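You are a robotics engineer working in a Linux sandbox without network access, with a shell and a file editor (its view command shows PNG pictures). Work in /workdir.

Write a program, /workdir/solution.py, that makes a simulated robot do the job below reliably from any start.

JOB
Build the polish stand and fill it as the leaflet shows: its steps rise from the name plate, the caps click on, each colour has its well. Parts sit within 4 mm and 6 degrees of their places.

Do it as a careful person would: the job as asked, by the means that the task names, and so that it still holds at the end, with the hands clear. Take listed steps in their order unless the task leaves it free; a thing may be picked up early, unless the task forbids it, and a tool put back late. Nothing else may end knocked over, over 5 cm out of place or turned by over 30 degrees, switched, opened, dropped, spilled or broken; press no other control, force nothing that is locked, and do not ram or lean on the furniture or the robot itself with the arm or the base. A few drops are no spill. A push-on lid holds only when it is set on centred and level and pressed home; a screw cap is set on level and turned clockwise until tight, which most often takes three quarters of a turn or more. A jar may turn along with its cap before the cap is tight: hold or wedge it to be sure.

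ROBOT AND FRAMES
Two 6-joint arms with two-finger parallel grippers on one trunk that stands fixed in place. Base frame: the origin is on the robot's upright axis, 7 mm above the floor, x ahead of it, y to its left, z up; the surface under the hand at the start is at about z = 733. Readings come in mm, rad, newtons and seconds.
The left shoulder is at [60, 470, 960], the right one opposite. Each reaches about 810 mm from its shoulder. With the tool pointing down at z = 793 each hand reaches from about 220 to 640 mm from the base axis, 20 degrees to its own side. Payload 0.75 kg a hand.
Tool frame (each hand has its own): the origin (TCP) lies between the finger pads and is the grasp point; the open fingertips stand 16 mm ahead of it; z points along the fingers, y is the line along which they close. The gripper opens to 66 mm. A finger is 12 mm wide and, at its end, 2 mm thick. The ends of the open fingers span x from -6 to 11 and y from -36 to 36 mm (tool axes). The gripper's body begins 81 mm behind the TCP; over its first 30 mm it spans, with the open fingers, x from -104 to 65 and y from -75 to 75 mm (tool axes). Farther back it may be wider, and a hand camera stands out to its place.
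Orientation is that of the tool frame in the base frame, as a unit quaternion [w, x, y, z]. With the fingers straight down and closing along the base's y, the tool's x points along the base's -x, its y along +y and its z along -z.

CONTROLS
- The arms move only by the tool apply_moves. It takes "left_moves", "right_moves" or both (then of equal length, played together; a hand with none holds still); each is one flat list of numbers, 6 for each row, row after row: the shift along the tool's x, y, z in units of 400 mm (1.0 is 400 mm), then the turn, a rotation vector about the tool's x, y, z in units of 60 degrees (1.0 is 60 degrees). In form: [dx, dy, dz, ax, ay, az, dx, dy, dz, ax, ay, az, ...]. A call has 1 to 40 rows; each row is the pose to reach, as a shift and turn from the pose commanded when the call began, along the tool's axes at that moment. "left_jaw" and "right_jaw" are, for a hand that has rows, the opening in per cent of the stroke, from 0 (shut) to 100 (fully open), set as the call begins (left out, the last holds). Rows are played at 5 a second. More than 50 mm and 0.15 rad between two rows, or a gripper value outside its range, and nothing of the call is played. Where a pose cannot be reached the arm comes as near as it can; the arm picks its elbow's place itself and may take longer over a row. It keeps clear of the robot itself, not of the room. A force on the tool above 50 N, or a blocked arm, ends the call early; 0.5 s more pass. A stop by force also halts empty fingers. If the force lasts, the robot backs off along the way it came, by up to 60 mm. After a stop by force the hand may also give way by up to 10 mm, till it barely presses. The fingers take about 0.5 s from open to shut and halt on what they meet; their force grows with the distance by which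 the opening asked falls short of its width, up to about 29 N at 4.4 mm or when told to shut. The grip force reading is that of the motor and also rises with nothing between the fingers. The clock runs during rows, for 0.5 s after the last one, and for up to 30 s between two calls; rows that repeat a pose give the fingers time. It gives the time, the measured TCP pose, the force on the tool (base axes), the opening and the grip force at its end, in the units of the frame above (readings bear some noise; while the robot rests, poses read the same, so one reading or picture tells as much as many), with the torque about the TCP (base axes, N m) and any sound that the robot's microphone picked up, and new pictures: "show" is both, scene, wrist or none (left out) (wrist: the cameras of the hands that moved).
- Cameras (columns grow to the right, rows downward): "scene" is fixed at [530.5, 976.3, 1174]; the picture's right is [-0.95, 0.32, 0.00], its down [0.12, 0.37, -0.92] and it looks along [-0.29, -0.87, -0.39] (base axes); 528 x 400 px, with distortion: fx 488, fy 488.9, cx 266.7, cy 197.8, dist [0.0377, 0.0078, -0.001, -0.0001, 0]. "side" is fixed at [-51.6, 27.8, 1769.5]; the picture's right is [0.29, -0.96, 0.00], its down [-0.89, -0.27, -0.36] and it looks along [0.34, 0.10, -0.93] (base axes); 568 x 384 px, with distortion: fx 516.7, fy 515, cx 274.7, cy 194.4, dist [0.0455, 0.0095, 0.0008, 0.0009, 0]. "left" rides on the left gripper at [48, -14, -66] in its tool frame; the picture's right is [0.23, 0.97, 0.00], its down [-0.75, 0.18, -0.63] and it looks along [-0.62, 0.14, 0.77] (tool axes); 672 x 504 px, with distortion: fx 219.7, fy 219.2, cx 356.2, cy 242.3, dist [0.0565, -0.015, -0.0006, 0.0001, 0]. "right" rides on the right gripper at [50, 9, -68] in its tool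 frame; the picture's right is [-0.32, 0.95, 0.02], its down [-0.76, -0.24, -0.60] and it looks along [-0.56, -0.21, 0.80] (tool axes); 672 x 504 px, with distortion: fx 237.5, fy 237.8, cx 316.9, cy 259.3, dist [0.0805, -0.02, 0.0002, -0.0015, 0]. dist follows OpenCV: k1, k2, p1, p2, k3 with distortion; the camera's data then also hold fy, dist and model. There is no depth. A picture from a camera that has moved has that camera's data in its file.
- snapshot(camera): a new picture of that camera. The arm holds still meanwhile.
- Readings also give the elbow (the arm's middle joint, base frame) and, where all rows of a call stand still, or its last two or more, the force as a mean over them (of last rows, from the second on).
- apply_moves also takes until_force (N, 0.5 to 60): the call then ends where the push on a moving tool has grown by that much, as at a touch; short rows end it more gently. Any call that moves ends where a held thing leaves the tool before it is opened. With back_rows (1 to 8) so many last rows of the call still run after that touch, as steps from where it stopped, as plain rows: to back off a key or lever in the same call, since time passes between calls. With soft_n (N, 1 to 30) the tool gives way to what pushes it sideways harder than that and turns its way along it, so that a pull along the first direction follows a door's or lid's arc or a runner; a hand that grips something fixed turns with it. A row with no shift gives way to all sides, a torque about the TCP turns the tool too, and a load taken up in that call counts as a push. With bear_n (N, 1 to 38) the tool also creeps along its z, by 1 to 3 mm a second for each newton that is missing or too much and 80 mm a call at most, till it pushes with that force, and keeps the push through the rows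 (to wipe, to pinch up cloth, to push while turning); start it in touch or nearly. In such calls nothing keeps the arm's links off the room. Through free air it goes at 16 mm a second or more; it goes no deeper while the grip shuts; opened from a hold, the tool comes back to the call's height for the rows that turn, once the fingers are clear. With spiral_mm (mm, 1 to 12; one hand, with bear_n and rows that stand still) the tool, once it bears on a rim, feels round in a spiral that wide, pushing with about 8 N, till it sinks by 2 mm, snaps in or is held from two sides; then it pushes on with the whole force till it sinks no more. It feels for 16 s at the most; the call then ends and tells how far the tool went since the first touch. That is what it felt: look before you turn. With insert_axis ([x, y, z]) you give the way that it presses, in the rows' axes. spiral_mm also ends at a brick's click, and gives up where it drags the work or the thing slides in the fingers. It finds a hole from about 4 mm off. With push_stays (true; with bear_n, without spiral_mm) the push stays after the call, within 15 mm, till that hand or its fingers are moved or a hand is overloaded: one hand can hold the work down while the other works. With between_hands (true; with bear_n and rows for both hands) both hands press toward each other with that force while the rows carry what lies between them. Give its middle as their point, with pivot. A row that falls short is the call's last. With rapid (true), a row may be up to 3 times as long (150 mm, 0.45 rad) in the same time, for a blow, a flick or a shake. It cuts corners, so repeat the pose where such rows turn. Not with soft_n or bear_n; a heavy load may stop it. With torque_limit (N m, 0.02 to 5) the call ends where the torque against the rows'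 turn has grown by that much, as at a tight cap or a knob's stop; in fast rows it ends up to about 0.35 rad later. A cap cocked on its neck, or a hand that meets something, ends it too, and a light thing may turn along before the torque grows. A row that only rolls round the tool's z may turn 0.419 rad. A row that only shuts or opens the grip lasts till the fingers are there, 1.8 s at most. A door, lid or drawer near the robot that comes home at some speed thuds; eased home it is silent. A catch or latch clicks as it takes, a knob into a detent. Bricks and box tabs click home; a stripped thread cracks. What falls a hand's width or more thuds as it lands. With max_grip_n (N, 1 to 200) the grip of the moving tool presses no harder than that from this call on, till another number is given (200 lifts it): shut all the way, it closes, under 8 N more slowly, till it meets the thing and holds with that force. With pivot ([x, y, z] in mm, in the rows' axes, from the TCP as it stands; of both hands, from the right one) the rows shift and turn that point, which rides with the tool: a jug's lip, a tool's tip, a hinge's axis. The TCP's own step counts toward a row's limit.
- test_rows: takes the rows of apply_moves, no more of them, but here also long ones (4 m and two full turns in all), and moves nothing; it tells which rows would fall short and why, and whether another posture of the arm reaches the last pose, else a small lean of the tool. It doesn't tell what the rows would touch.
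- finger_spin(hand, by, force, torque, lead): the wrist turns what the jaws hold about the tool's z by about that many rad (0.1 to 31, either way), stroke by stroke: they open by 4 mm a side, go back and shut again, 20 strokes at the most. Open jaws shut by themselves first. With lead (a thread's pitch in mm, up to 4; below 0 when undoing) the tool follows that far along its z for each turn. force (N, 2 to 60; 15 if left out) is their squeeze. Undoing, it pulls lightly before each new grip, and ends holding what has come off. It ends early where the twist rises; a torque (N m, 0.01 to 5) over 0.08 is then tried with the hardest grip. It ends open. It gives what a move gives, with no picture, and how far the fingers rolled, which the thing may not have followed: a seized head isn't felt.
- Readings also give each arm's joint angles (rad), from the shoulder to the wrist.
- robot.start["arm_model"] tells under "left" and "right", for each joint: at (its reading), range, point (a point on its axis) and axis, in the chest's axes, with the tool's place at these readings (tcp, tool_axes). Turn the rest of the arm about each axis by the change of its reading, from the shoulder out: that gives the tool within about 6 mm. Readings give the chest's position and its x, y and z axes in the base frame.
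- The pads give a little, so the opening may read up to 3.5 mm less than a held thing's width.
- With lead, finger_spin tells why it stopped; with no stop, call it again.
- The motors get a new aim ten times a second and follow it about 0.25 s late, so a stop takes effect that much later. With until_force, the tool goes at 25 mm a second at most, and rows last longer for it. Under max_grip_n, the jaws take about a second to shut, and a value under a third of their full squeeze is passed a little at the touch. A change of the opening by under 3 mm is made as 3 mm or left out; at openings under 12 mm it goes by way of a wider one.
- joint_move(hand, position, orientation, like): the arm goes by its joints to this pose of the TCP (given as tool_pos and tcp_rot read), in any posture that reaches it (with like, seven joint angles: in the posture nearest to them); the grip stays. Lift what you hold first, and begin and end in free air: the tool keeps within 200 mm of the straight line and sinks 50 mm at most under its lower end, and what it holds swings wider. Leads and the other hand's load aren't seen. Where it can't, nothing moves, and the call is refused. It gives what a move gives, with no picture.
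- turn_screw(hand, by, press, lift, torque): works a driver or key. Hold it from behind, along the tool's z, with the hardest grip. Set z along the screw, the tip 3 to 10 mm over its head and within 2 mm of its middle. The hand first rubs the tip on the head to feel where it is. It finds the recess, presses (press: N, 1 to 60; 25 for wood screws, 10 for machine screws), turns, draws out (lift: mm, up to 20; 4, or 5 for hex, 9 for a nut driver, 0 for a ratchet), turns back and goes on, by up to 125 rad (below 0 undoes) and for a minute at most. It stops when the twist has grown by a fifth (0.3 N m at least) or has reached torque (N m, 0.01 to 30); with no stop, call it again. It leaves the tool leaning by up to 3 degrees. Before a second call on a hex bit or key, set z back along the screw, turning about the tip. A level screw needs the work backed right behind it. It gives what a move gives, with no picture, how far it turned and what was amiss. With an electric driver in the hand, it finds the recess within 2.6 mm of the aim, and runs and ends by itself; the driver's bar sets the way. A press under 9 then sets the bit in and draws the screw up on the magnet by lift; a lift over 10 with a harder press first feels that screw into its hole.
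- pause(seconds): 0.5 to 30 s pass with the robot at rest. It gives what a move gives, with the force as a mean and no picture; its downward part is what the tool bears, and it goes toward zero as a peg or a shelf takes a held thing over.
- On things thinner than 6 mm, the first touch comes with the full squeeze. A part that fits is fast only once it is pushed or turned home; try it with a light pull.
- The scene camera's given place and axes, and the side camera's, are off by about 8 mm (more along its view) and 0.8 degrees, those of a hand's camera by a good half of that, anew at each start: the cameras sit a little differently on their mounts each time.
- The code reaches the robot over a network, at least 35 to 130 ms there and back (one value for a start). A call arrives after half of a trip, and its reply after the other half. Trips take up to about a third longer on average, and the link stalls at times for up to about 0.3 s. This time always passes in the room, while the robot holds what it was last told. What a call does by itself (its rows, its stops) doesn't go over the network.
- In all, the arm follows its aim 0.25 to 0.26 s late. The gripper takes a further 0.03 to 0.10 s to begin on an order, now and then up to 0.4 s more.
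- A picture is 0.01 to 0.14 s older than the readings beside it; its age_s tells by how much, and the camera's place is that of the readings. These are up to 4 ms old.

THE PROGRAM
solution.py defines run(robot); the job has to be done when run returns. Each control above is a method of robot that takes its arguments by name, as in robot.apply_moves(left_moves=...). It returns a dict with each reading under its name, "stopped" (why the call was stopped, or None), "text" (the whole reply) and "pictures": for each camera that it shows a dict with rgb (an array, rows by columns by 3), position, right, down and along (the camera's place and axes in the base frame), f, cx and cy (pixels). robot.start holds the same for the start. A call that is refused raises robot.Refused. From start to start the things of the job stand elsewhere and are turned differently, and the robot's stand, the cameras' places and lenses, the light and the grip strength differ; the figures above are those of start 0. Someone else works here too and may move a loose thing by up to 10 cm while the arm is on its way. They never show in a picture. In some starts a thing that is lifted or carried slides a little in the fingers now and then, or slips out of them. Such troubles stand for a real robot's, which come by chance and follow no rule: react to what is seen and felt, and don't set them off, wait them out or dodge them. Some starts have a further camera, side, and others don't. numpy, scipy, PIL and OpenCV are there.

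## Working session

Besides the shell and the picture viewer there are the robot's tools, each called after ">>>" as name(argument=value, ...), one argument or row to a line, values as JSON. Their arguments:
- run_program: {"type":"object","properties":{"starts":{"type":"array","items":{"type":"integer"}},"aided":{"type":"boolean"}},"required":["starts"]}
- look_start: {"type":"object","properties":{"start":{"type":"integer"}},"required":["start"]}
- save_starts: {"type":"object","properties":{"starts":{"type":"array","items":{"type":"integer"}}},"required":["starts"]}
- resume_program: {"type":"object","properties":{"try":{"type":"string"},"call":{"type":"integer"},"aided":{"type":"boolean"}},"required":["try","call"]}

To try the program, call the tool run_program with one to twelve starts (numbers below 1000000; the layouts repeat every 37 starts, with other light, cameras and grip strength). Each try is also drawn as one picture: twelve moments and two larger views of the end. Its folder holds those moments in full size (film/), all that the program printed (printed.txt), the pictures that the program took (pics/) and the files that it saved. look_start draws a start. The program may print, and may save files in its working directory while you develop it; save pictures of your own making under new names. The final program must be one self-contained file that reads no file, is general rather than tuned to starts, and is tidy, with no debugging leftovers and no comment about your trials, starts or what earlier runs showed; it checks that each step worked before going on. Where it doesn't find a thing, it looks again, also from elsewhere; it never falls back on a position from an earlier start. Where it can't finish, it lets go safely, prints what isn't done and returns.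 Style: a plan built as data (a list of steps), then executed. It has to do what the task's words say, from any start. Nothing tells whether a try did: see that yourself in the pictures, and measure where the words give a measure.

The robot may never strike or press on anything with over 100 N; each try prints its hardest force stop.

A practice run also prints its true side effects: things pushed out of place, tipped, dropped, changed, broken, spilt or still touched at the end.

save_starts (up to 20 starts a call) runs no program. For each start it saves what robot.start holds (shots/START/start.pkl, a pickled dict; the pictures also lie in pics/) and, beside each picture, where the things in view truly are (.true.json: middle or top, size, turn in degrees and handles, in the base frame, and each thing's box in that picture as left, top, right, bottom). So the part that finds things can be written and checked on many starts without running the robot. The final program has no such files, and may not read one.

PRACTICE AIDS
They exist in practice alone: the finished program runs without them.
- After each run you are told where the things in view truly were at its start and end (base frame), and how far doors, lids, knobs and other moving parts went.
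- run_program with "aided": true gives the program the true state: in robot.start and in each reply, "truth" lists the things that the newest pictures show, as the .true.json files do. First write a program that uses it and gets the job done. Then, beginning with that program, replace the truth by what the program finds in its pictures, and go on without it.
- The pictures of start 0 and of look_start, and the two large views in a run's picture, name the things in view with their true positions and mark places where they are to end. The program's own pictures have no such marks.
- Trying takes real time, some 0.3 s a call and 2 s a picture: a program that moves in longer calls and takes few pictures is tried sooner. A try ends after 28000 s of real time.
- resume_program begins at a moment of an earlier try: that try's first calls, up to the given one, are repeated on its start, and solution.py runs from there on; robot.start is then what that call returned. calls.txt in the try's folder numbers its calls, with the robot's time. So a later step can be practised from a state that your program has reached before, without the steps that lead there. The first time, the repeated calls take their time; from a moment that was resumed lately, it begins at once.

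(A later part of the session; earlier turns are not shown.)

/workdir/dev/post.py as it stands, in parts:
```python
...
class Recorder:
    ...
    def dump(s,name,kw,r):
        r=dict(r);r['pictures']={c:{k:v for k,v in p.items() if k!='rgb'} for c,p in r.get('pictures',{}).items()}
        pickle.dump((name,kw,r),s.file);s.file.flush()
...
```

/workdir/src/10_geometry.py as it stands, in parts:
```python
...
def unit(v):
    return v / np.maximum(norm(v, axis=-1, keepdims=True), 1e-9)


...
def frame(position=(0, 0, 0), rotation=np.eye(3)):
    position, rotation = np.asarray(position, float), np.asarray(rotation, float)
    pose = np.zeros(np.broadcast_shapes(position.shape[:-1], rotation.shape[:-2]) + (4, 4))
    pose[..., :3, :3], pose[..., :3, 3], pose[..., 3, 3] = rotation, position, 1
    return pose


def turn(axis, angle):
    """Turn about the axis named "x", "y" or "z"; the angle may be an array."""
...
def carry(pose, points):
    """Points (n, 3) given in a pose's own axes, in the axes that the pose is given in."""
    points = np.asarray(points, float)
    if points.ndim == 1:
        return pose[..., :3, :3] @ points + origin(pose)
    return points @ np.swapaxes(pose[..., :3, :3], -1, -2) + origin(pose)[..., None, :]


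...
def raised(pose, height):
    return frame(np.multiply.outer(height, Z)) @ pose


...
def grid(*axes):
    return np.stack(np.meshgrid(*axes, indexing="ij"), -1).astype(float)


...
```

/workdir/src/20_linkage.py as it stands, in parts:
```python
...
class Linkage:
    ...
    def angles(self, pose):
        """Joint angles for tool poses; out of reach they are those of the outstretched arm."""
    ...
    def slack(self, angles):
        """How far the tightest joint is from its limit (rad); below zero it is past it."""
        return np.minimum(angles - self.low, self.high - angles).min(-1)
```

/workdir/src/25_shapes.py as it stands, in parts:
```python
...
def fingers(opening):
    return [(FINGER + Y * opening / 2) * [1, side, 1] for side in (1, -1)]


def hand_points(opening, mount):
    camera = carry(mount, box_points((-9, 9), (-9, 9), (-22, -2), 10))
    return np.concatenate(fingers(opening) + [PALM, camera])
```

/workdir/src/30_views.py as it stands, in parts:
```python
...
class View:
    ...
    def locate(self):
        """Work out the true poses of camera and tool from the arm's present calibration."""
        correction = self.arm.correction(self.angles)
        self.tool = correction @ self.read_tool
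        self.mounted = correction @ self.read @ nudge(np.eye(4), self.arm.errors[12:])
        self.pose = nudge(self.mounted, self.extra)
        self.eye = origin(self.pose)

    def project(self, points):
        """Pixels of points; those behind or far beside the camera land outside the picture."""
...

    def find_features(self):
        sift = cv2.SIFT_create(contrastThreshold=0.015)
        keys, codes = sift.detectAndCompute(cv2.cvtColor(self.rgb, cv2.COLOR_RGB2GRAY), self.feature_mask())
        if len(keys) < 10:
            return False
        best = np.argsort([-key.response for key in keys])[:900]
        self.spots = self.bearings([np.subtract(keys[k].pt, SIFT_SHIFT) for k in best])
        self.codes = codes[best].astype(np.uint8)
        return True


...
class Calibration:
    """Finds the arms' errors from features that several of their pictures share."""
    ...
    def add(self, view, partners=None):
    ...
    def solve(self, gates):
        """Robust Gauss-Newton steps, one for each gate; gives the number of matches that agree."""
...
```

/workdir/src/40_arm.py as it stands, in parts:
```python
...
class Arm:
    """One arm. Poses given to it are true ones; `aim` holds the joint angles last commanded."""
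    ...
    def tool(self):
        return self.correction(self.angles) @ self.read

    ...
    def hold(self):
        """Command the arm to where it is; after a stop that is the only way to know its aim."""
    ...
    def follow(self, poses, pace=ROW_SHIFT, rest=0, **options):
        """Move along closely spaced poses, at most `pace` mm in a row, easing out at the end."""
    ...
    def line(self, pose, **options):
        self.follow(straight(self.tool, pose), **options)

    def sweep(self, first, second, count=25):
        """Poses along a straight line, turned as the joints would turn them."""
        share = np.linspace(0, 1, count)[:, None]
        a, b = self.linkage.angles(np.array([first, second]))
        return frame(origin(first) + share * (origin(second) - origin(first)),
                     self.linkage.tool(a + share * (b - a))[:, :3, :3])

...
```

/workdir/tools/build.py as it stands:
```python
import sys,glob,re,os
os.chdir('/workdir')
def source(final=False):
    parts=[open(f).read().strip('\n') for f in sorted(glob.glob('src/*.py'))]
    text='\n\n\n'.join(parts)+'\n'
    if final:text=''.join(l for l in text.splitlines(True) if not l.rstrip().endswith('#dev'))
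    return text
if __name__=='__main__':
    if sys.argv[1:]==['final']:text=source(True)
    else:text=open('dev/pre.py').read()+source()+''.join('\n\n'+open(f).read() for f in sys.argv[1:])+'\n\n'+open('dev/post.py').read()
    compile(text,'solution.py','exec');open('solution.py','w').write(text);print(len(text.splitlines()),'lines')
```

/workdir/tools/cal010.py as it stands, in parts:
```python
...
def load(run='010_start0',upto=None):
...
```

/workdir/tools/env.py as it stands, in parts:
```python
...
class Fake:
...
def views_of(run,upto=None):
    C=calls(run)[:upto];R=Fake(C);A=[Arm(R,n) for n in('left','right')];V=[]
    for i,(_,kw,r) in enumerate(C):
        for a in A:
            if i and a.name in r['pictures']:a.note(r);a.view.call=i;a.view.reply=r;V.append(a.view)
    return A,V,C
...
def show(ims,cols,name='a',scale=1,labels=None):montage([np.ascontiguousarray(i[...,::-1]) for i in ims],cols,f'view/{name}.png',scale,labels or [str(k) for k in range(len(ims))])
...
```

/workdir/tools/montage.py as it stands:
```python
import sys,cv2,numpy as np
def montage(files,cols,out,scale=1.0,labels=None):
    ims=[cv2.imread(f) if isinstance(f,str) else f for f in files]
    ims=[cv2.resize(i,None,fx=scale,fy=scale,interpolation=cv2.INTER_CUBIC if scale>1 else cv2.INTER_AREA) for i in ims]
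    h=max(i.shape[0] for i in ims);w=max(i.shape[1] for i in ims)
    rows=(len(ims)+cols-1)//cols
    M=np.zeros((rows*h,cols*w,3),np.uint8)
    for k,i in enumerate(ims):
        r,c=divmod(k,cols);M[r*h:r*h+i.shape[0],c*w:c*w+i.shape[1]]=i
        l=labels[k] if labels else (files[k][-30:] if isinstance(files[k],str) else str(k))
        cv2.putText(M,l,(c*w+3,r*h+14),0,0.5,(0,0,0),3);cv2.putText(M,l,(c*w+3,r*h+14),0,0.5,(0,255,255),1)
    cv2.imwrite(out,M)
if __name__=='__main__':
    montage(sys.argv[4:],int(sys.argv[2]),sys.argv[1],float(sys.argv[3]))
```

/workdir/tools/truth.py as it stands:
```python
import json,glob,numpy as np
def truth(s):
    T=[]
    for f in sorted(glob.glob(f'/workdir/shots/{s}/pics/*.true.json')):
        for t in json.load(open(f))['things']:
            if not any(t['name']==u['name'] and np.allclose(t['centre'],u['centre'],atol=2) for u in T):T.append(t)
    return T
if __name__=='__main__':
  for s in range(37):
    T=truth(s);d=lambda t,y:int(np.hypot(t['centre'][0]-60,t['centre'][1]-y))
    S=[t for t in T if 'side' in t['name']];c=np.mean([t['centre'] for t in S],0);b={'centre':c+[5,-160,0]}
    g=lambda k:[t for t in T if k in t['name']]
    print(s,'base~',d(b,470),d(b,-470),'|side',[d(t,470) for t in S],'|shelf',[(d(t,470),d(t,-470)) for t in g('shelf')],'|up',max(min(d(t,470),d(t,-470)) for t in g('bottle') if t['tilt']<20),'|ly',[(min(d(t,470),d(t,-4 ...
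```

```bash
cd /workdir && python - <<'E'
import re
s=open('src/30_views.py').read()
s=s.replace('''    def find_features(self):
        sift = cv2.SIFT_create(contrastThreshold=0.015)
        keys, codes = sift.detectAndCompute(cv2.cvtColor(self.rgb, cv2.COLOR_RGB2GRAY), self.feature_mask())
''','''    def clear(self, margin):
        """A mask of the pixels that lie so far from the fingers and from the picture's rim."""
        mask = np.ones(self.rgb.shape[:2], np.uint8)
        for finger in fingers(self.opening):
            corners = self.project(carry(self.tool, finger)).astype(np.int32)
            cv2.fillConvexPoly(mask, cv2.convexHull(corners), 0)
        return cv2.erode(mask, np.ones((2 * margin + 1,) * 2), borderValue=0)

    def find_features(self):
        sift = cv2.SIFT_create(contrastThreshold=0.015)
        keys, codes = sift.detectAndCompute(cv2.cvtColor(self.rgb, cv2.COLOR_RGB2GRAY), self.clear(12))
''')
open('src/30_views.py','w').write(s)
E
cat >> src/10_geometry.py <<'E'


def pointing(position, yaw=0, tilt=0, spin=0):
    """A tool pose: fingers down, then tipped toward the yaw and spun about themselves (degrees)."""
    return (frame(position) @ turn("z", np.radians(yaw)) @ turn("y", np.pi - np.radians(tilt))
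            @ turn("z", np.radians(spin)))
E
cat > exp/e_survey.py <<'E'
SURVEY=[(370, 470, 940, 90, 45, 0), (480, 390, 950, -80, -10, 155), (460, 540, 940, -20, 40, 150), (260, 200, 970, -90, 25, -100), (420, 150, 960, -130, 40, -115), (270, -80, 950, -95, 10, -90), (360, 140, 940, -105, -25, -45), (220, 380, 950, 50, 40, 130), (240, 420, 990, 10, 40, 100), (470, -20, 1010, -50, 40, 130), (470, -50, 930, -10, 45, -180), (480, 170, 960, 15, 35, -145), (480, 320, 950, 20, 25, -150), (480, 400, 1010, -45, 20, 110), (470, 460, 950, 75, -35, -175), (360, 620, 1010, 25, 40, 95), (440, 620, 940, 25, -25, 65), (260, 620, 1010, 120, 5, 135)]
def go(a,P,**k):a.follow(a.sweep(a.tool,P),**k)
def run(robot):
    A=[Arm(robot,n) for n in('left','right')]
    park=lambda a:pointing([330,470*a.outward,1060])
    for a in A:a.hold();a.line(raised(a.tool,1060-a.tool[2,3]));go(a,park(a))
    for a in A:
        o=a.outward
        for x,y,z,yaw,t,s in SURVEY:go(a,pointing((x,y*o,z),yaw*o,t,s*o),look=True,rest=1)
        go(a,park(a))
E
./py - <<'E'
from env import *
exec(open('exp/e_survey.py').read())
st=pickle.load(open('shots/0/start.pkl','rb'));L=Arm(Fake([(0,0,st)]),'left');H=hand_points(66,L.mount)
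P=[pointing([330,470,1060])];P=P+[pointing(c[:3],*c[3:]) for c in SURVEY]+P
for a,b in zip(P,P[1:]):
    s=L.sweep(a,b);h=carry(s,H).reshape(-1,3);q=L.linkage.angles(s)
    print('%.0f %.0f %.2f %.2f'%(h[:,2].min(),(h[:,0]-470-(h[:,2]-735)*.5)[h[:,2]<1060].max(),L.linkage.slack(q).min(),abs(np.diff(q,axis=0)).max()),end=' | ')
E
python tools/build.py exp/e_survey.py
```

```text
922 -144 0.64 0.10 | 922 -53 0.57 0.03 | 915 -53 0.45 0.04 | 915 -88 0.45 0.10 | 927 -41 0.68 0.05 | 927 -41 0.39 0.05 | 914 -176 0.39 0.05 | 914 -176 0.56 0.07 | 920 -321 0.45 0.03 | 955 -105 0.45 0.12 | 917 -71 0.36 0.03 | 917 -71 0.36 0.05 | 927 -76 0.43 0.02 | 927 -76 0.33 0.03 | 929 -43 0.33 0.02 | 929 -43 0.41 0.04 | 912 -37 0.41 0.06 | 912 -37 0.43 0.05 | 992 -292 0.64 0.04 | 535 lines
```

>>> run_program(
  starts=[1,2,5,8,12,17,19,23,24,27,29,30],
  aided=true,
)

```text
start 1: the program ran to its end; ended at 106 s after 44 calls; force stops 0; side effects: none; picture: runs/011_start1/film.png
truly, at the start (base frame, mm): stepped side middle [482.0, 308.0, 806.0], turned 97.0 degrees; stepped side middle [491.0, 244.0, 806.0], turned 94.0 degrees; bamboo shelf middle [315.0, 409.0, 758.0], turned -6.0 degrees; gel polish bottle middle [507.0, -53.0, 785.0], turned 149.0 degrees; gel polish bottle middle [440.0, -235.0, 776.0], turned -25.0 degrees; gel polish bottle middle [603.0, 105.0, 785.0], turned 132.0 degrees; bamboo shelf middle [343.0, 119.0, 758.0], turned 102.0 degrees; gel polish bottle middle [462.0, -83.0, 785.0], turned 66.0 degrees; gel polish bottle middle [582.0, -263.0, 755.0], turned 16.0 degrees; gel polish bottle middle [621.0, -24.0, 785.0], turned -86.0 degrees; bamboo shelf middle [395.0, -114.0, 758.0], turned 95.0 degrees; gel polish bottle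 middle [612.0, -86.0, 785.0], turned -117.0 degrees; gel polish bottle middle [506.0, -235.0, 776.0], turned -26.0 degrees; gel polish bottle middle [437.0, -31.0, 785.0], turned 124.0 degrees; peg cap middle [495.0, 353.0, 758.0], turned 66.0 degrees; peg cap middle [522.0, 494.0, 748.0], turned -71.0 degrees
truly, at the end (base frame, mm): stepped side middle [482.0, 308.0, 806.0], turned 97.0 degrees; stepped side middle [491.0, 244.0, 806.0], turned 94.0 degrees; bamboo shelf middle [315.0, 409.0, 758.0], turned -6.0 degrees; gel polish bottle middle [507.0, -53.0, 785.0], turned 149.0 degrees; gel polish bottle middle [440.0, -235.0, 776.0], turned -25.0 degrees; gel polish bottle middle [603.0, 105.0, 785.0], turned 132.0 degrees; bamboo shelf middle [343.0, 119.0, 758.0], turned 102.0 degrees; gel polish bottle middle [462.0, -83.0, 785.0], turned 66.0 degrees; gel polish bottle middle [582.0, -263.0, 755.0], turned 16.0 degrees; gel polish bottle middle [621.0, -24.0, 785.0], turned -86.0 degrees; bamboo shelf middle [395.0, -114.0, 758.0], turned 95.0 degrees; gel polish bottle middle [612.0, -86.0, 785.0], turned -117.0 degrees; gel polish bottle middle [506.0, -235.0, 776.0], turned -26.0 degrees; gel polish bottle middle [437.0, -31.0, 785.0], turned 124.0 degrees; peg cap middle [495.0, 353.0, 758.0], turned 66.0 degrees; peg cap middle [522.0, 494.0, 748.0], turned -71.0 degrees

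start 2: the program ran to its end; ended at 107 s after 44 calls; force stops 0; side effects: none; picture: runs/011_start2/film.png
truly, at the start (base frame, mm): stepped side middle [506.0, 138.0, 805.0], turned 85.0 degrees; stepped side middle [502.0, 91.0, 805.0], turned 85.0 degrees; bamboo shelf middle [417.0, 265.0, 756.0], turned 172.0 degrees; gel polish bottle middle [582.0, -157.0, 783.0], turned 144.0 degrees; gel polish bottle middle [393.0, -184.0, 783.0], turned -95.0 degrees; gel polish bottle middle [404.0, -324.0, 783.0], turned -50.0 degrees; bamboo shelf middle [371.0, -51.0, 756.0], turned 83.0 degrees; gel polish bottle middle [298.0, -424.0, 752.0], turned -3.0 degrees; gel polish bottle middle [517.0, -263.0, 783.0], turned -116.0 degrees; gel polish bottle middle [409.0, -236.0, 783.0], turned -86.0 degrees; bamboo shelf middle [333.0, -253.0, 756.0], turned -94.0 degrees; gel polish bottle middle [506.0, -186.0, 783.0], turned -159.0 degrees; gel polish bottle middle [570.0, -198.0, 783.0], turned -4.0 degrees; gel polish bottle middle [443.0, -401.0, 774.0], turned -28.0 degrees; peg cap middle [393.0, 208.0, 755.0], turned -174.0 degrees; peg cap middle [589.0, -35.0, 755.0], turned -30.0 degrees
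truly, at the end (base frame, mm): stepped side middle [506.0, 138.0, 805.0], turned 85.0 degrees; stepped side middle [502.0, 91.0, 805.0], turned 85.0 degrees; bamboo shelf middle [417.0, 265.0, 756.0], turned 172.0 degrees; gel polish bottle middle [582.0, -157.0, 783.0], turned 144.0 degrees; gel polish bottle middle [393.0, -184.0, 783.0], turned -95.0 degrees; gel polish bottle middle [404.0, -324.0, 783.0], turned -50.0 degrees; bamboo shelf middle [371.0, -51.0, 756.0], turned 83.0 degrees; gel polish bottle middle [298.0, -424.0, 752.0], turned -3.0 degrees; gel polish bottle middle [517.0, -263.0, 783.0], turned -116.0 degrees; gel polish bottle middle [409.0, -236.0, 783.0], turned -86.0 degrees; bamboo shelf middle [333.0, -253.0, 756.0], turned -94.0 degrees; gel polish bottle middle [506.0, -186.0, 783.0], turned -159.0 degrees; gel polish bottle middle [570.0, -198.0, 783.0], turned -4.0 degrees; gel polish bottle middle [443.0, -401.0, 774.0], turned -28.0 degrees; peg cap middle [393.0, 208.0, 755.0], turned -174.0 degrees; peg cap middle [589.0, -35.0, 755.0], turned -30.0 degrees

start 5: the program ran to its end; ended at 108 s after 44 calls; force stops 0; side effects: none; picture: runs/011_start5/film.png
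truly, at the start (base frame, mm): stepped side middle [411.0, 416.0, 807.0], turned 93.0 degrees; stepped side middle [413.0, 372.0, 807.0], turned 93.0 degrees; bamboo shelf middle [544.0, 346.0, 759.0], turned -72.0 degrees; gel polish bottle middle [602.0, 122.0, 759.0], turned -85.0 degrees; gel polish bottle middle [366.0, -134.0, 778.0], turned 120.0 degrees; gel polish bottle middle [373.0, 19.0, 787.0], turned 124.0 degrees; bamboo shelf middle [296.0, 216.0, 761.0], turned 94.0 degrees; gel polish bottle middle [417.0, -134.0, 778.0], turned -89.0 degrees; gel polish bottle middle [471.0, 2.0, 787.0], turned 139.0 degrees; gel polish bottle middle [450.0, 88.0, 787.0], turned -67.0 degrees; bamboo shelf middle [317.0, 22.0, 761.0], turned 101.0 degrees; gel polish bottle middle [350.0, 101.0, 787.0], turned -101.0 degrees; gel polish bottle middle [310.0, -107.0, 778.0], turned 114.0 degrees; gel polish bottle middle [549.0, 31.0, 778.0], turned 126.0 degrees; peg cap middle [257.0, 538.0, 761.0], turned 35.0 degrees; peg cap middle [353.0, 632.0, 752.0], turned -146.0 degrees
truly, at the end (base frame, mm): stepped side middle [411.0, 416.0, 807.0], turned 93.0 degrees; stepped side middle [413.0, 372.0, 807.0], turned 93.0 degrees; bamboo shelf middle [544.0, 346.0, 759.0], turned -72.0 degrees; gel polish bottle middle [602.0, 122.0, 759.0], turned -85.0 degrees; gel polish bottle middle [366.0, -134.0, 778.0], turned 120.0 degrees; gel polish bottle middle [373.0, 19.0, 787.0], turned 124.0 degrees; bamboo shelf middle [296.0, 216.0, 761.0], turned 94.0 degrees; gel polish bottle middle [417.0, -134.0, 778.0], turned -89.0 degrees; gel polish bottle middle [471.0, 2.0, 787.0], turned 139.0 degrees; gel polish bottle middle [450.0, 88.0, 787.0], turned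 -67.0 degrees; bamboo shelf middle [317.0, 22.0, 761.0], turned 101.0 degrees; gel polish bottle middle [350.0, 101.0, 787.0], turned -101.0 degrees; gel polish bottle middle [310.0, -107.0, 778.0], turned 114.0 degrees; gel polish bottle middle [549.0, 31.0, 778.0], turned 126.0 degrees; peg cap middle [257.0, 538.0, 761.0], turned 35.0 degrees; peg cap middle [353.0, 632.0, 752.0], turned -146.0 degrees

start 8: the program ran to its end; ended at 110 s after 44 calls; force stops 0; side effects: none; picture: runs/011_start8/film.png
truly, at the start (base frame, mm): stepped side middle [500.0, 161.0, 798.0], turned 96.0 degrees; stepped side middle [505.0, 114.0, 798.0], turned 96.0 degrees; bamboo shelf middle [317.0, 273.0, 749.0], turned 177.0 degrees; gel polish bottle middle [397.0, -343.0, 777.0], turned -96.0 degrees; gel polish bottle middle [417.0, -268.0, 777.0], turned 81.0 degrees; gel polish bottle middle [611.0, 23.0, 777.0], turned 160.0 degrees; bamboo shelf middle [380.0, 59.0, 749.0], turned 99.0 degrees; gel polish bottle middle [547.0, -337.0, 777.0], turned -178.0 degrees; gel polish bottle middle [457.0, -382.0, 767.0], turned 3.0 degrees; gel polish bottle middle [497.0, -249.0, 777.0], turned -102.0 degrees; bamboo shelf middle [630.0, -120.0, 749.0], turned 82.0 degrees; gel polish bottle middle [417.0, -201.0, 777.0], turned -180.0 degrees; gel polish bottle middle [375.0, -152.0, 777.0], turned 125.0 degrees; gel polish bottle middle [561.0, -240.0, 777.0], turned -75.0 degrees; peg cap middle [509.0, 363.0, 739.0], turned 133.0 degrees; peg cap middle [424.0, 341.0, 739.0], turned -43.0 degrees
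truly, at the end (base frame, mm): stepped side middle [500.0, 161.0, 798.0], turned 96.0 degrees; stepped side middle [505.0, 114.0, 798.0], turned 96.0 degrees; bamboo shelf middle [317.0, 273.0, 749.0], turned 177.0 degrees; gel polish bottle middle [397.0, -343.0, 777.0], turned -96.0 degrees; gel polish bottle middle [417.0, -268.0, 777.0], turned 81.0 degrees; gel polish bottle middle [611.0, 23.0, 777.0], turned 160.0 degrees; bamboo shelf middle [380.0, 59.0, 749.0], turned 99.0 degrees; gel polish bottle middle [547.0, -337.0, 777.0], turned -178.0 degrees; gel polish bottle middle [457.0, -382.0, 767.0], turned 3.0 degrees; gel polish bottle middle [497.0, -249.0, 777.0], turned -102.0 degrees; bamboo shelf middle [630.0, -120.0, 749.0], turned 82.0 degrees; gel polish bottle middle [417.0, -201.0, 777.0], turned -180.0 degrees; gel polish bottle middle [375.0, -152.0, 777.0], turned 125.0 degrees; gel polish bottle middle [561.0, -240.0, 777.0], turned -75.0 degrees; peg cap middle [509.0, 363.0, 739.0], turned 133.0 degrees; peg cap middle [424.0, 341.0, 739.0], turned -43.0 degrees

start 12: the program ran to its end; ended at 108 s after 44 calls; force stops 0; side effects: none; picture: runs/011_start12/film.png
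truly, at the start (base frame, mm): stepped side middle [519.0, 285.0, 813.0], turned 92.0 degrees; stepped side middle [517.0, 215.0, 814.0], turned 85.0 degrees; bamboo shelf middle [385.0, 348.0, 766.0], turned 76.0 degrees; gel polish bottle middle [544.0, -64.0, 793.0], turned -34.0 degrees; gel polish bottle middle [402.0, -253.0, 783.0], turned -15.0 degrees; gel polish bottle middle [503.0, -74.0, 793.0], turned 103.0 degrees; bamboo shelf middle [377.0, 101.0, 766.0], turned 88.0 degrees; gel polish bottle middle [652.0, 48.0, 763.0], turned 87.0 degrees; gel polish bottle middle [541.0, -188.0, 793.0], turned -75.0 degrees; gel polish bottle middle [553.0, -135.0, 793.0], turned -163.0 degrees; bamboo shelf middle [362.0, -127.0, 766.0], turned 91.0 degrees; gel polish bottle middle [592.0, -319.0, 763.0], turned 177.0 degrees; gel polish bottle middle [656.0, -132.0, 763.0], turned -100.0 degrees; gel polish bottle middle [497.0, -118.0, 793.0], turned 123.0 degrees; peg cap middle [462.0, 388.0, 766.0], turned -18.0 degrees; peg cap middle [545.0, 377.0, 766.0], turned -3.0 degrees
truly, at the end (base frame, mm): stepped side middle [519.0, 285.0, 813.0], turned 92.0 degrees; stepped side middle [517.0, 215.0, 814.0], turned 85.0 degrees; bamboo shelf middle [385.0, 348.0, 766.0], turned 76.0 degrees; gel polish bottle middle [544.0, -64.0, 793.0], turned -34.0 degrees; gel polish bottle middle [402.0, -253.0, 783.0], turned -15.0 degrees; gel polish bottle middle [503.0, -74.0, 793.0], turned 103.0 degrees; bamboo shelf middle [377.0, 101.0, 766.0], turned 88.0 degrees; gel polish bottle middle [652.0, 48.0, 763.0], turned 87.0 degrees; gel polish bottle middle [541.0, -188.0, 793.0], turned -75.0 degrees; gel polish bottle middle [553.0, -135.0, 793.0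], turned -163.0 degrees; bamboo shelf middle [362.0, -127.0, 766.0], turned 91.0 degrees; gel polish bottle middle [592.0, -319.0, 763.0], turned 177.0 degrees; gel polish bottle middle [656.0, -132.0, 763.0], turned -100.0 degrees; gel polish bottle middle [497.0, -118.0, 793.0], turned 123.0 degrees; peg cap middle [462.0, 388.0, 766.0], turned -18.0 degrees; peg cap middle [545.0, 377.0, 766.0], turned -3.0 degrees

start 17: the program ran to its end; ended at 106 s after 44 calls; force stops 0; side effects: none; picture: runs/011_start17/film.png
truly, at the start (base frame, mm): stepped side middle [468.0, 328.0, 800.0], turned 89.0 degrees; stepped side middle [469.0, 262.0, 800.0], turned 86.0 degrees; bamboo shelf middle [351.0, 359.0, 753.0], turned 77.0 degrees; gel polish bottle middle [551.0, 135.0, 779.0], turned 162.0 degrees; gel polish bottle middle [604.0, -203.0, 750.0], turned -97.0 degrees; gel polish bottle middle [574.0, 69.0, 770.0], turned -82.0 degrees; bamboo shelf middle [336.0, 120.0, 753.0], turned 89.0 degrees; gel polish bottle middle [381.0, -15.0, 779.0], turned -163.0 degrees; gel polish bottle middle [487.0, -34.0, 779.0], turned -152.0 degrees; gel polish bottle middle [414.0, -66.0, 779.0], turned 140.0 degrees; bamboo shelf middle [318.0, -95.0, 753.0], turned 85.0 degrees; gel polish bottle middle [450.0, -176.0, 779.0], turned -170.0 degrees; gel polish bottle middle [587.0, -44.0, 750.0], turned -110.0 degrees; gel polish bottle middle [436.0, -235.0, 770.0], turned -107.0 degrees; peg cap middle [611.0, 406.0, 743.0], turned 61.0 degrees; peg cap middle [447.0, 378.0, 752.0], turned 107.0 degrees
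truly, at the end (base frame, mm): stepped side middle [468.0, 328.0, 800.0], turned 89.0 degrees; stepped side middle [469.0, 262.0, 800.0], turned 86.0 degrees; bamboo shelf middle [351.0, 359.0, 753.0], turned 77.0 degrees; gel polish bottle middle [551.0, 135.0, 779.0], turned 162.0 degrees; gel polish bottle middle [604.0, -203.0, 750.0], turned -97.0 degrees; gel polish bottle middle [574.0, 69.0, 770.0], turned -82.0 degrees; bamboo shelf middle [336.0, 120.0, 753.0], turned 89.0 degrees; gel polish bottle middle [381.0, -15.0, 779.0], turned -163.0 degrees; gel polish bottle middle [487.0, -34.0, 779.0], turned -152.0 degrees; gel polish bottle middle [414.0, -66.0, 779.0], turned 140.0 degrees; bamboo shelf middle [318.0, -95.0, 753.0], turned 85.0 degrees; gel polish bottle middle [450.0, -176.0, 779.0], turned -170.0 degrees; gel polish bottle middle [587.0, -44.0, 750.0], turned -110.0 degrees; gel polish bottle middle [436.0, -235.0, 770.0], turned -107.0 degrees; peg cap middle [611.0, 406.0, 743.0], turned 61.0 degrees; peg cap middle [447.0, 378.0, 752.0], turned 107.0 degrees

start 19: the program ran to its end; ended at 108 s after 44 calls; force stops 0; side effects: none; picture: runs/011_start19/film.png
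truly, at the start (base frame, mm): stepped side middle [452.0, 330.0, 804.0], turned 95.0 degrees; stepped side middle [456.0, 284.0, 804.0], turned 95.0 degrees; bamboo shelf middle [298.0, 368.0, 757.0], turned 109.0 degrees; gel polish bottle middle [537.0, 12.0, 783.0], turned 121.0 degrees; gel polish bottle middle [415.0, -209.0, 774.0], turned -80.0 degrees; gel polish bottle middle [403.0, -11.0, 783.0], turned -174.0 degrees; bamboo shelf middle [331.0, 130.0, 757.0], turned 94.0 degrees; gel polish bottle middle [508.0, -47.0, 783.0], turned 45.0 degrees; gel polish bottle middle [668.0, -146.0, 753.0], turned -84.0 degrees; gel polish bottle middle [569.0, 47.0, 783.0], turned -46.0 degrees; bamboo shelf middle [363.0, -85.0, 757.0], turned -81.0 degrees; gel polish bottle middle [681.0, -72.0, 753.0], turned 99.0 degrees; gel polish bottle middle [544.0, -244.0, 754.0], turned 6.0 degrees; gel polish bottle middle [610.0, 127.0, 753.0], turned -91.0 degrees; peg cap middle [347.0, 405.0, 756.0], turned 164.0 degrees; peg cap middle [534.0, 454.0, 756.0], turned 73.0 degrees
truly, at the end (base frame, mm): stepped side middle [452.0, 330.0, 804.0], turned 95.0 degrees; stepped side middle [456.0, 284.0, 804.0], turned 95.0 degrees; bamboo shelf middle [298.0, 368.0, 757.0], turned 109.0 degrees; gel polish bottle middle [537.0, 12.0, 783.0], turned 121.0 degrees; gel polish bottle middle [415.0, -209.0, 774.0], turned -80.0 degrees; gel polish bottle middle [403.0, -11.0, 783.0], turned -174.0 degrees; bamboo shelf middle [331.0, 130.0, 757.0], turned 94.0 degrees; gel polish bottle middle [508.0, -47.0, 783.0], turned 45.0 degrees; gel polish bottle middle [668.0, -146.0, 753.0], turned -84.0 degrees; gel polish bottle middle [569.0, 47.0, 783.0], turned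 -46.0 degrees; bamboo shelf middle [363.0, -85.0, 757.0], turned -81.0 degrees; gel polish bottle middle [681.0, -72.0, 753.0], turned 99.0 degrees; gel polish bottle middle [544.0, -244.0, 754.0], turned 6.0 degrees; gel polish bottle middle [610.0, 127.0, 753.0], turned -91.0 degrees; peg cap middle [347.0, 405.0, 756.0], turned 164.0 degrees; peg cap middle [534.0, 454.0, 756.0], turned 73.0 degrees

start 23: the program ran to its end; ended at 105 s after 44 calls; force stops 0; side effects: none; picture: runs/011_start23/film.png
truly, at the start (base frame, mm): stepped side middle [460.0, 352.0, 806.0], turned 88.0 degrees; stepped side middle [458.0, 305.0, 806.0], turned 88.0 degrees; bamboo shelf middle [328.0, 511.0, 756.0], turned 85.0 degrees; gel polish bottle middle [469.0, -52.0, 784.0], turned 100.0 degrees; gel polish bottle middle [387.0, -265.0, 753.0], turned 171.0 degrees; gel polish bottle middle [595.0, 178.0, 758.0], turned 97.0 degrees; bamboo shelf middle [316.0, 168.0, 757.0], turned 88.0 degrees; gel polish bottle middle [556.0, 144.0, 784.0], turned 48.0 degrees; gel polish bottle middle [422.0, -234.0, 754.0], turned -162.0 degrees; gel polish bottle middle [474.0, 17.0, 784.0], turned 149.0 degrees; bamboo shelf middle [311.0, -37.0, 757.0], turned 84.0 degrees; gel polish bottle middle [517.0, -18.0, 784.0], turned 89.0 degrees; gel polish bottle middle [374.0, -8.0, 784.0], turned 56.0 degrees; gel polish bottle middle [461.0, -251.0, 754.0], turned 176.0 degrees; peg cap middle [564.0, 345.0, 756.0], turned 42.0 degrees; peg cap middle [407.0, 477.0, 756.0], turned -144.0 degrees
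truly, at the end (base frame, mm): stepped side middle [460.0, 352.0, 806.0], turned 88.0 degrees; stepped side middle [458.0, 305.0, 806.0], turned 88.0 degrees; bamboo shelf middle [328.0, 511.0, 756.0], turned 85.0 degrees; gel polish bottle middle [469.0, -52.0, 784.0], turned 100.0 degrees; gel polish bottle middle [387.0, -265.0, 753.0], turned 171.0 degrees; gel polish bottle middle [595.0, 178.0, 758.0], turned 97.0 degrees; bamboo shelf middle [316.0, 168.0, 757.0], turned 88.0 degrees; gel polish bottle middle [556.0, 144.0, 784.0], turned 48.0 degrees; gel polish bottle middle [422.0, -234.0, 754.0], turned -162.0 degrees; gel polish bottle middle [474.0, 17.0, 784.0], turned 149.0 degrees; bamboo shelf middle [311.0, -37.0, 757.0], turned 84.0 degrees; gel polish bottle middle [517.0, -18.0, 784.0], turned 89.0 degrees; gel polish bottle middle [374.0, -8.0, 784.0], turned 56.0 degrees; gel polish bottle middle [461.0, -251.0, 754.0], turned 176.0 degrees; peg cap middle [564.0, 345.0, 756.0], turned 42.0 degrees; peg cap middle [407.0, 477.0, 756.0], turned -144.0 degrees

start 24: the program ran to its end; ended at 106 s after 44 calls; force stops 0; side effects: none; picture: runs/011_start24/film.png
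truly, at the start (base frame, mm): stepped side middle [461.0, 142.0, 815.0], turned 90.0 degrees; stepped side middle [461.0, 95.0, 815.0], turned 90.0 degrees; bamboo shelf middle [326.0, 178.0, 766.0], turned 84.0 degrees; gel polish bottle middle [508.0, -360.0, 793.0], turned 9.0 degrees; gel polish bottle middle [418.0, -323.0, 793.0], turned -21.0 degrees; gel polish bottle middle [600.0, 111.0, 776.0], turned 85.0 degrees; bamboo shelf middle [332.0, -43.0, 766.0], turned 95.0 degrees; gel polish bottle middle [410.0, -275.0, 793.0], turned 0.0 degrees; gel polish bottle middle [396.0, -185.0, 793.0], turned -27.0 degrees; gel polish bottle middle [490.0, -235.0, 793.0], turned 114.0 degrees; bamboo shelf middle [336.0, -275.0, 766.0], turned 93.0 degrees; gel polish bottle middle [442.0, -182.0, 793.0], turned -34.0 degrees; gel polish bottle middle [557.0, -267.0, 793.0], turned 75.0 degrees; gel polish bottle middle [420.0, -416.0, 784.0], turned 146.0 degrees; peg cap middle [580.0, -22.0, 755.0], turned -14.0 degrees; peg cap middle [532.0, 341.0, 755.0], turned -3.0 degrees
truly, at the end (base frame, mm): stepped side middle [461.0, 142.0, 815.0], turned 90.0 degrees; stepped side middle [461.0, 95.0, 815.0], turned 90.0 degrees; bamboo shelf middle [326.0, 178.0, 766.0], turned 84.0 degrees; gel polish bottle middle [508.0, -360.0, 793.0], turned 9.0 degrees; gel polish bottle middle [418.0, -323.0, 793.0], turned -21.0 degrees; gel polish bottle middle [600.0, 111.0, 776.0], turned 85.0 degrees; bamboo shelf middle [332.0, -43.0, 766.0], turned 95.0 degrees; gel polish bottle middle [410.0, -275.0, 793.0], turned 0.0 degrees; gel polish bottle middle [396.0, -185.0, 793.0], turned -27.0 degrees; gel polish bottle middle [490.0, -235.0, 793.0], turned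 114.0 degrees; bamboo shelf middle [336.0, -275.0, 766.0], turned 93.0 degrees; gel polish bottle middle [442.0, -182.0, 793.0], turned -34.0 degrees; gel polish bottle middle [557.0, -267.0, 793.0], turned 75.0 degrees; gel polish bottle middle [420.0, -416.0, 784.0], turned 146.0 degrees; peg cap middle [580.0, -22.0, 755.0], turned -14.0 degrees; peg cap middle [532.0, 341.0, 755.0], turned -3.0 degrees

start 27: the program ran to its end; ended at 106 s after 44 calls; force stops 0; side effects: none; picture: runs/011_start27/film.png
truly, at the start (base frame, mm): stepped side middle [533.0, 159.0, 805.0], turned 84.0 degrees; stepped side middle [528.0, 113.0, 805.0], turned 84.0 degrees; bamboo shelf middle [406.0, 220.0, 757.0], turned 87.0 degrees; gel polish bottle middle [656.0, -123.0, 769.0], turned 83.0 degrees; gel polish bottle middle [521.0, -397.0, 774.0], turned -24.0 degrees; gel polish bottle middle [646.0, 30.0, 774.0], turned 86.0 degrees; bamboo shelf middle [393.0, -6.0, 757.0], turned -101.0 degrees; gel polish bottle middle [579.0, -381.0, 774.0], turned -47.0 degrees; gel polish bottle middle [581.0, -222.0, 784.0], turned -64.0 degrees; gel polish bottle middle [647.0, -183.0, 770.0], turned 34.0 degrees; bamboo shelf middle [365.0, -203.0, 757.0], turned -87.0 degrees; gel polish bottle middle [548.0, -290.0, 784.0], turned 3.0 degrees; gel polish bottle middle [557.0, -205.0, 784.0], turned 177.0 degrees; gel polish bottle middle [523.0, -182.0, 784.0], turned -83.0 degrees; peg cap middle [528.0, 270.0, 756.0], turned -149.0 degrees; peg cap middle [329.0, -80.0, 747.0], turned -11.0 degrees
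truly, at the end (base frame, mm): stepped side middle [533.0, 159.0, 805.0], turned 84.0 degrees; stepped side middle [528.0, 113.0, 805.0], turned 84.0 degrees; bamboo shelf middle [406.0, 220.0, 757.0], turned 87.0 degrees; gel polish bottle middle [656.0, -123.0, 769.0], turned 83.0 degrees; gel polish bottle middle [521.0, -397.0, 774.0], turned -24.0 degrees; gel polish bottle middle [646.0, 30.0, 774.0], turned 86.0 degrees; bamboo shelf middle [393.0, -6.0, 757.0], turned -101.0 degrees; gel polish bottle middle [579.0, -381.0, 774.0], turned -47.0 degrees; gel polish bottle middle [581.0, -222.0, 784.0], turned -64.0 degrees; gel polish bottle middle [647.0, -183.0, 770.0], turned 34.0 degrees; bamboo shelf middle [365.0, -203.0, 757.0], turned -87.0 degrees; gel polish bottle middle [548.0, -290.0, 784.0], turned 3.0 degrees; gel polish bottle middle [557.0, -205.0, 784.0], turned 177.0 degrees; gel polish bottle middle [523.0, -182.0, 784.0], turned -83.0 degrees; peg cap middle [528.0, 270.0, 756.0], turned -149.0 degrees; peg cap middle [329.0, -80.0, 747.0], turned -11.0 degrees

start 29: the program ran to its end; ended at 106 s after 44 calls; force stops 0; side effects: none; picture: runs/011_start29/film.png
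truly, at the start (base frame, mm): stepped side middle [468.0, 258.0, 814.0], turned 88.0 degrees; stepped side middle [466.0, 211.0, 814.0], turned 88.0 degrees; bamboo shelf middle [311.0, 350.0, 765.0], turned -26.0 degrees; gel polish bottle middle [480.0, -104.0, 792.0], turned 120.0 degrees; gel polish bottle middle [443.0, -284.0, 782.0], turned 87.0 degrees; gel polish bottle middle [532.0, -185.0, 792.0], turned -172.0 degrees; bamboo shelf middle [335.0, 75.0, 765.0], turned 86.0 degrees; gel polish bottle middle [515.0, -335.0, 761.0], turned 3.0 degrees; gel polish bottle middle [399.0, -171.0, 792.0], turned -71.0 degrees; gel polish bottle middle [598.0, -82.0, 761.0], turned -87.0 degrees; bamboo shelf middle [312.0, -136.0, 765.0], turned 89.0 degrees; gel polish bottle middle [601.0, -26.0, 761.0], turned 88.0 degrees; gel polish bottle middle [396.0, -75.0, 792.0], turned -6.0 degrees; gel polish bottle middle [373.0, -317.0, 762.0], turned 176.0 degrees; peg cap middle [498.0, 425.0, 754.0], turned 92.0 degrees; peg cap middle [542.0, 390.0, 764.0], turned 69.0 degrees
truly, at the end (base frame, mm): stepped side middle [468.0, 258.0, 814.0], turned 88.0 degrees; stepped side middle [466.0, 211.0, 814.0], turned 88.0 degrees; bamboo shelf middle [311.0, 350.0, 765.0], turned -26.0 degrees; gel polish bottle middle [480.0, -104.0, 792.0], turned 120.0 degrees; gel polish bottle middle [443.0, -284.0, 782.0], turned 87.0 degrees; gel polish bottle middle [532.0, -185.0, 792.0], turned -172.0 degrees; bamboo shelf middle [335.0, 75.0, 765.0], turned 86.0 degrees; gel polish bottle middle [515.0, -335.0, 761.0], turned 3.0 degrees; gel polish bottle middle [399.0, -171.0, 792.0], turned -71.0 degrees; gel polish bottle middle [598.0, -82.0, 761.0],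 turned -87.0 degrees; bamboo shelf middle [312.0, -136.0, 765.0], turned 89.0 degrees; gel polish bottle middle [601.0, -26.0, 761.0], turned 88.0 degrees; gel polish bottle middle [396.0, -75.0, 792.0], turned -6.0 degrees; gel polish bottle middle [373.0, -317.0, 762.0], turned 176.0 degrees; peg cap middle [498.0, 425.0, 754.0], turned 92.0 degrees; peg cap middle [542.0, 390.0, 764.0], turned 69.0 degrees

start 30: the program ran to its end; ended at 106 s after 44 calls; force stops 0; side effects: none; picture: runs/011_start30/film.png
truly, at the start (base frame, mm): stepped side middle [485.0, 291.0, 805.0], turned 86.0 degrees; stepped side middle [482.0, 244.0, 805.0], turned 86.0 degrees; bamboo shelf middle [594.0, 300.0, 756.0], turned -95.0 degrees; gel polish bottle middle [559.0, -21.0, 784.0], turned 41.0 degrees; gel polish bottle middle [429.0, -247.0, 774.0], turned 23.0 degrees; gel polish bottle middle [550.0, -92.0, 784.0], turned -92.0 degrees; bamboo shelf middle [325.0, 141.0, 757.0], turned 83.0 degrees; gel polish bottle middle [452.0, -96.0, 784.0], turned 138.0 degrees; gel polish bottle middle [400.0, -41.0, 784.0], turned -165.0 degrees; gel polish bottle middle [507.0, -52.0, 784.0], turned -139.0 degrees; bamboo shelf middle [339.0, -95.0, 757.0], turned -98.0 degrees; gel polish bottle middle [534.0, -176.0, 784.0], turned -135.0 degrees; gel polish bottle middle [387.0, -99.0, 784.0], turned 10.0 degrees; gel polish bottle middle [536.0, -256.0, 774.0], turned 108.0 degrees; peg cap middle [604.0, 96.0, 747.0], turned 50.0 degrees; peg cap middle [307.0, 274.0, 747.0], turned 95.0 degrees
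truly, at the end (base frame, mm): stepped side middle [485.0, 291.0, 805.0], turned 86.0 degrees; stepped side middle [482.0, 244.0, 805.0], turned 86.0 degrees; bamboo shelf middle [594.0, 300.0, 756.0], turned -95.0 degrees; gel polish bottle middle [559.0, -21.0, 784.0], turned 41.0 degrees; gel polish bottle middle [429.0, -247.0, 774.0], turned 23.0 degrees; gel polish bottle middle [550.0, -92.0, 784.0], turned -92.0 degrees; bamboo shelf middle [325.0, 141.0, 757.0], turned 83.0 degrees; gel polish bottle middle [452.0, -96.0, 784.0], turned 138.0 degrees; gel polish bottle middle [400.0, -41.0, 784.0], turned -165.0 degrees; gel polish bottle middle [507.0, -52.0, 784.0], turned -139.0 degrees; bamboo shelf middle [339.0, -95.0, 757.0], turned -98.0 degrees; gel polish bottle middle [534.0, -176.0, 784.0], turned -135.0 degrees; gel polish bottle middle [387.0, -99.0, 784.0], turned 10.0 degrees; gel polish bottle middle [536.0, -256.0, 774.0], turned 108.0 degrees; peg cap middle [604.0, 96.0, 747.0], turned 50.0 degrees; peg cap middle [307.0, 274.0, 747.0], turned 95.0 degrees
```

```bash
cd /workdir; cat > tools/data.py <<'E'
from env import *
STARTS=[1,2,5,8,12,17,19,23,24,27,29,30]
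def load(s,redo=False):
    run=s if isinstance(s,str) else f'011_start{s}';A,V,C=views_of(run);V=V[:36];f=f'runs/{run}/cal.pkl'
    if redo or not os.path.exists(f):
        t=time.time();K=Calibration(A)
        for v in V:K.add(v)
        print(s,K.solve([.08,.04,.02,.01,.005,.003,.002,.002,.002]),len(K.pairs),'%.1fs'%(time.time()-t),np.std([v.extra for v in V],0)*[1,1,1,57,57,57],[int(v.focal[0]) for v in V[::18]])
        pickle.dump(([a.errors for a in A],[v.extra for v in V],K.pairs,K.spots,len(K.views)),open(f,'wb'))
    E,Xs=pickle.load(open(f,'rb'))[:2]
    for a,e in zip(A,E):a.errors=e
    for v,x in zip(V,Xs):v.extra=x;v.locate()
    return A,V,C
def mosaic(V,z,res=2,x=(800,170),y=(800,-520)):
    g=grid(np.arange(*x,-res),np.arange(*y,-res),[z])[:,:,0];S=[]
    for v in V:
        uv=v.project(g).astype(np.float32);im=cv2.remap(v.rgb,uv,None,1).astype(np.float32);d=unit(v.eye-g)
        im[(cv2.remap(v.clear(4),uv,None,0)==0)|(d[...,2]<.55)]=1e3;S.append(im)
    S=np.sort(S,0);n=(S<999).sum(0,keepdims=True);return (np.take_along_axis(S,n//2,0)[0]%1000).astype(np.uint8)
if __name__=='__main__':
    ims=[]
    for s in STARTS:
        A,V,C=load(s);z=min(t['foot_top_z'][0] for t in truth(s) if 'side' in t['name']);ims.append(mosaic(V,z+8))
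    show(ims,3,labels=[str(s) for s in STARTS])
E
time ./py tools/data.py
```

```text
1 3510 7793 4.5s [0.09 0.07 0.09 0.02 0.02 0.02] [213, 199]
2 3513 7945 4.4s [0.12 0.13 0.13 0.03 0.02 0.02] [207, 202]
5 3643 7236 4.3s [0.07 0.09 0.1  0.02 0.01 0.02] [237, 207]
8 4337 8851 4.8s [0.1  0.1  0.12 0.02 0.02 0.02] [266, 209]
12 2932 6503 4.0s [0.11 0.08 0.1  0.03 0.02 0.02] [214, 291]
17 4280 8439 4.1s [0.09 0.1  0.11 0.02 0.02 0.02] [268, 287]
19 4141 8319 4.7s [0.12 0.08 0.11 0.02 0.02 0.02] [246, 238]
23 4351 8988 4.5s [0.07 0.07 0.09 0.02 0.01 0.01] [228, 207]
24 3693 7463 4.5s [0.08 0.06 0.08 0.01 0.01 0.01] [205, 270]
27 4034 8222 4.5s [0.12 0.14 0.13 0.03 0.03 0.02] [228, 228]
29 3930 8138 4.2s [0.09 0.06 0.11 0.03 0.02 0.02] [181, 223]
30 3972 7874 4.3s [0.09 0.08 0.11 0.03 0.02 0.02] [209, 288]
real	1m9.980s
user	0m58.940s
sys	0m11.008s
```

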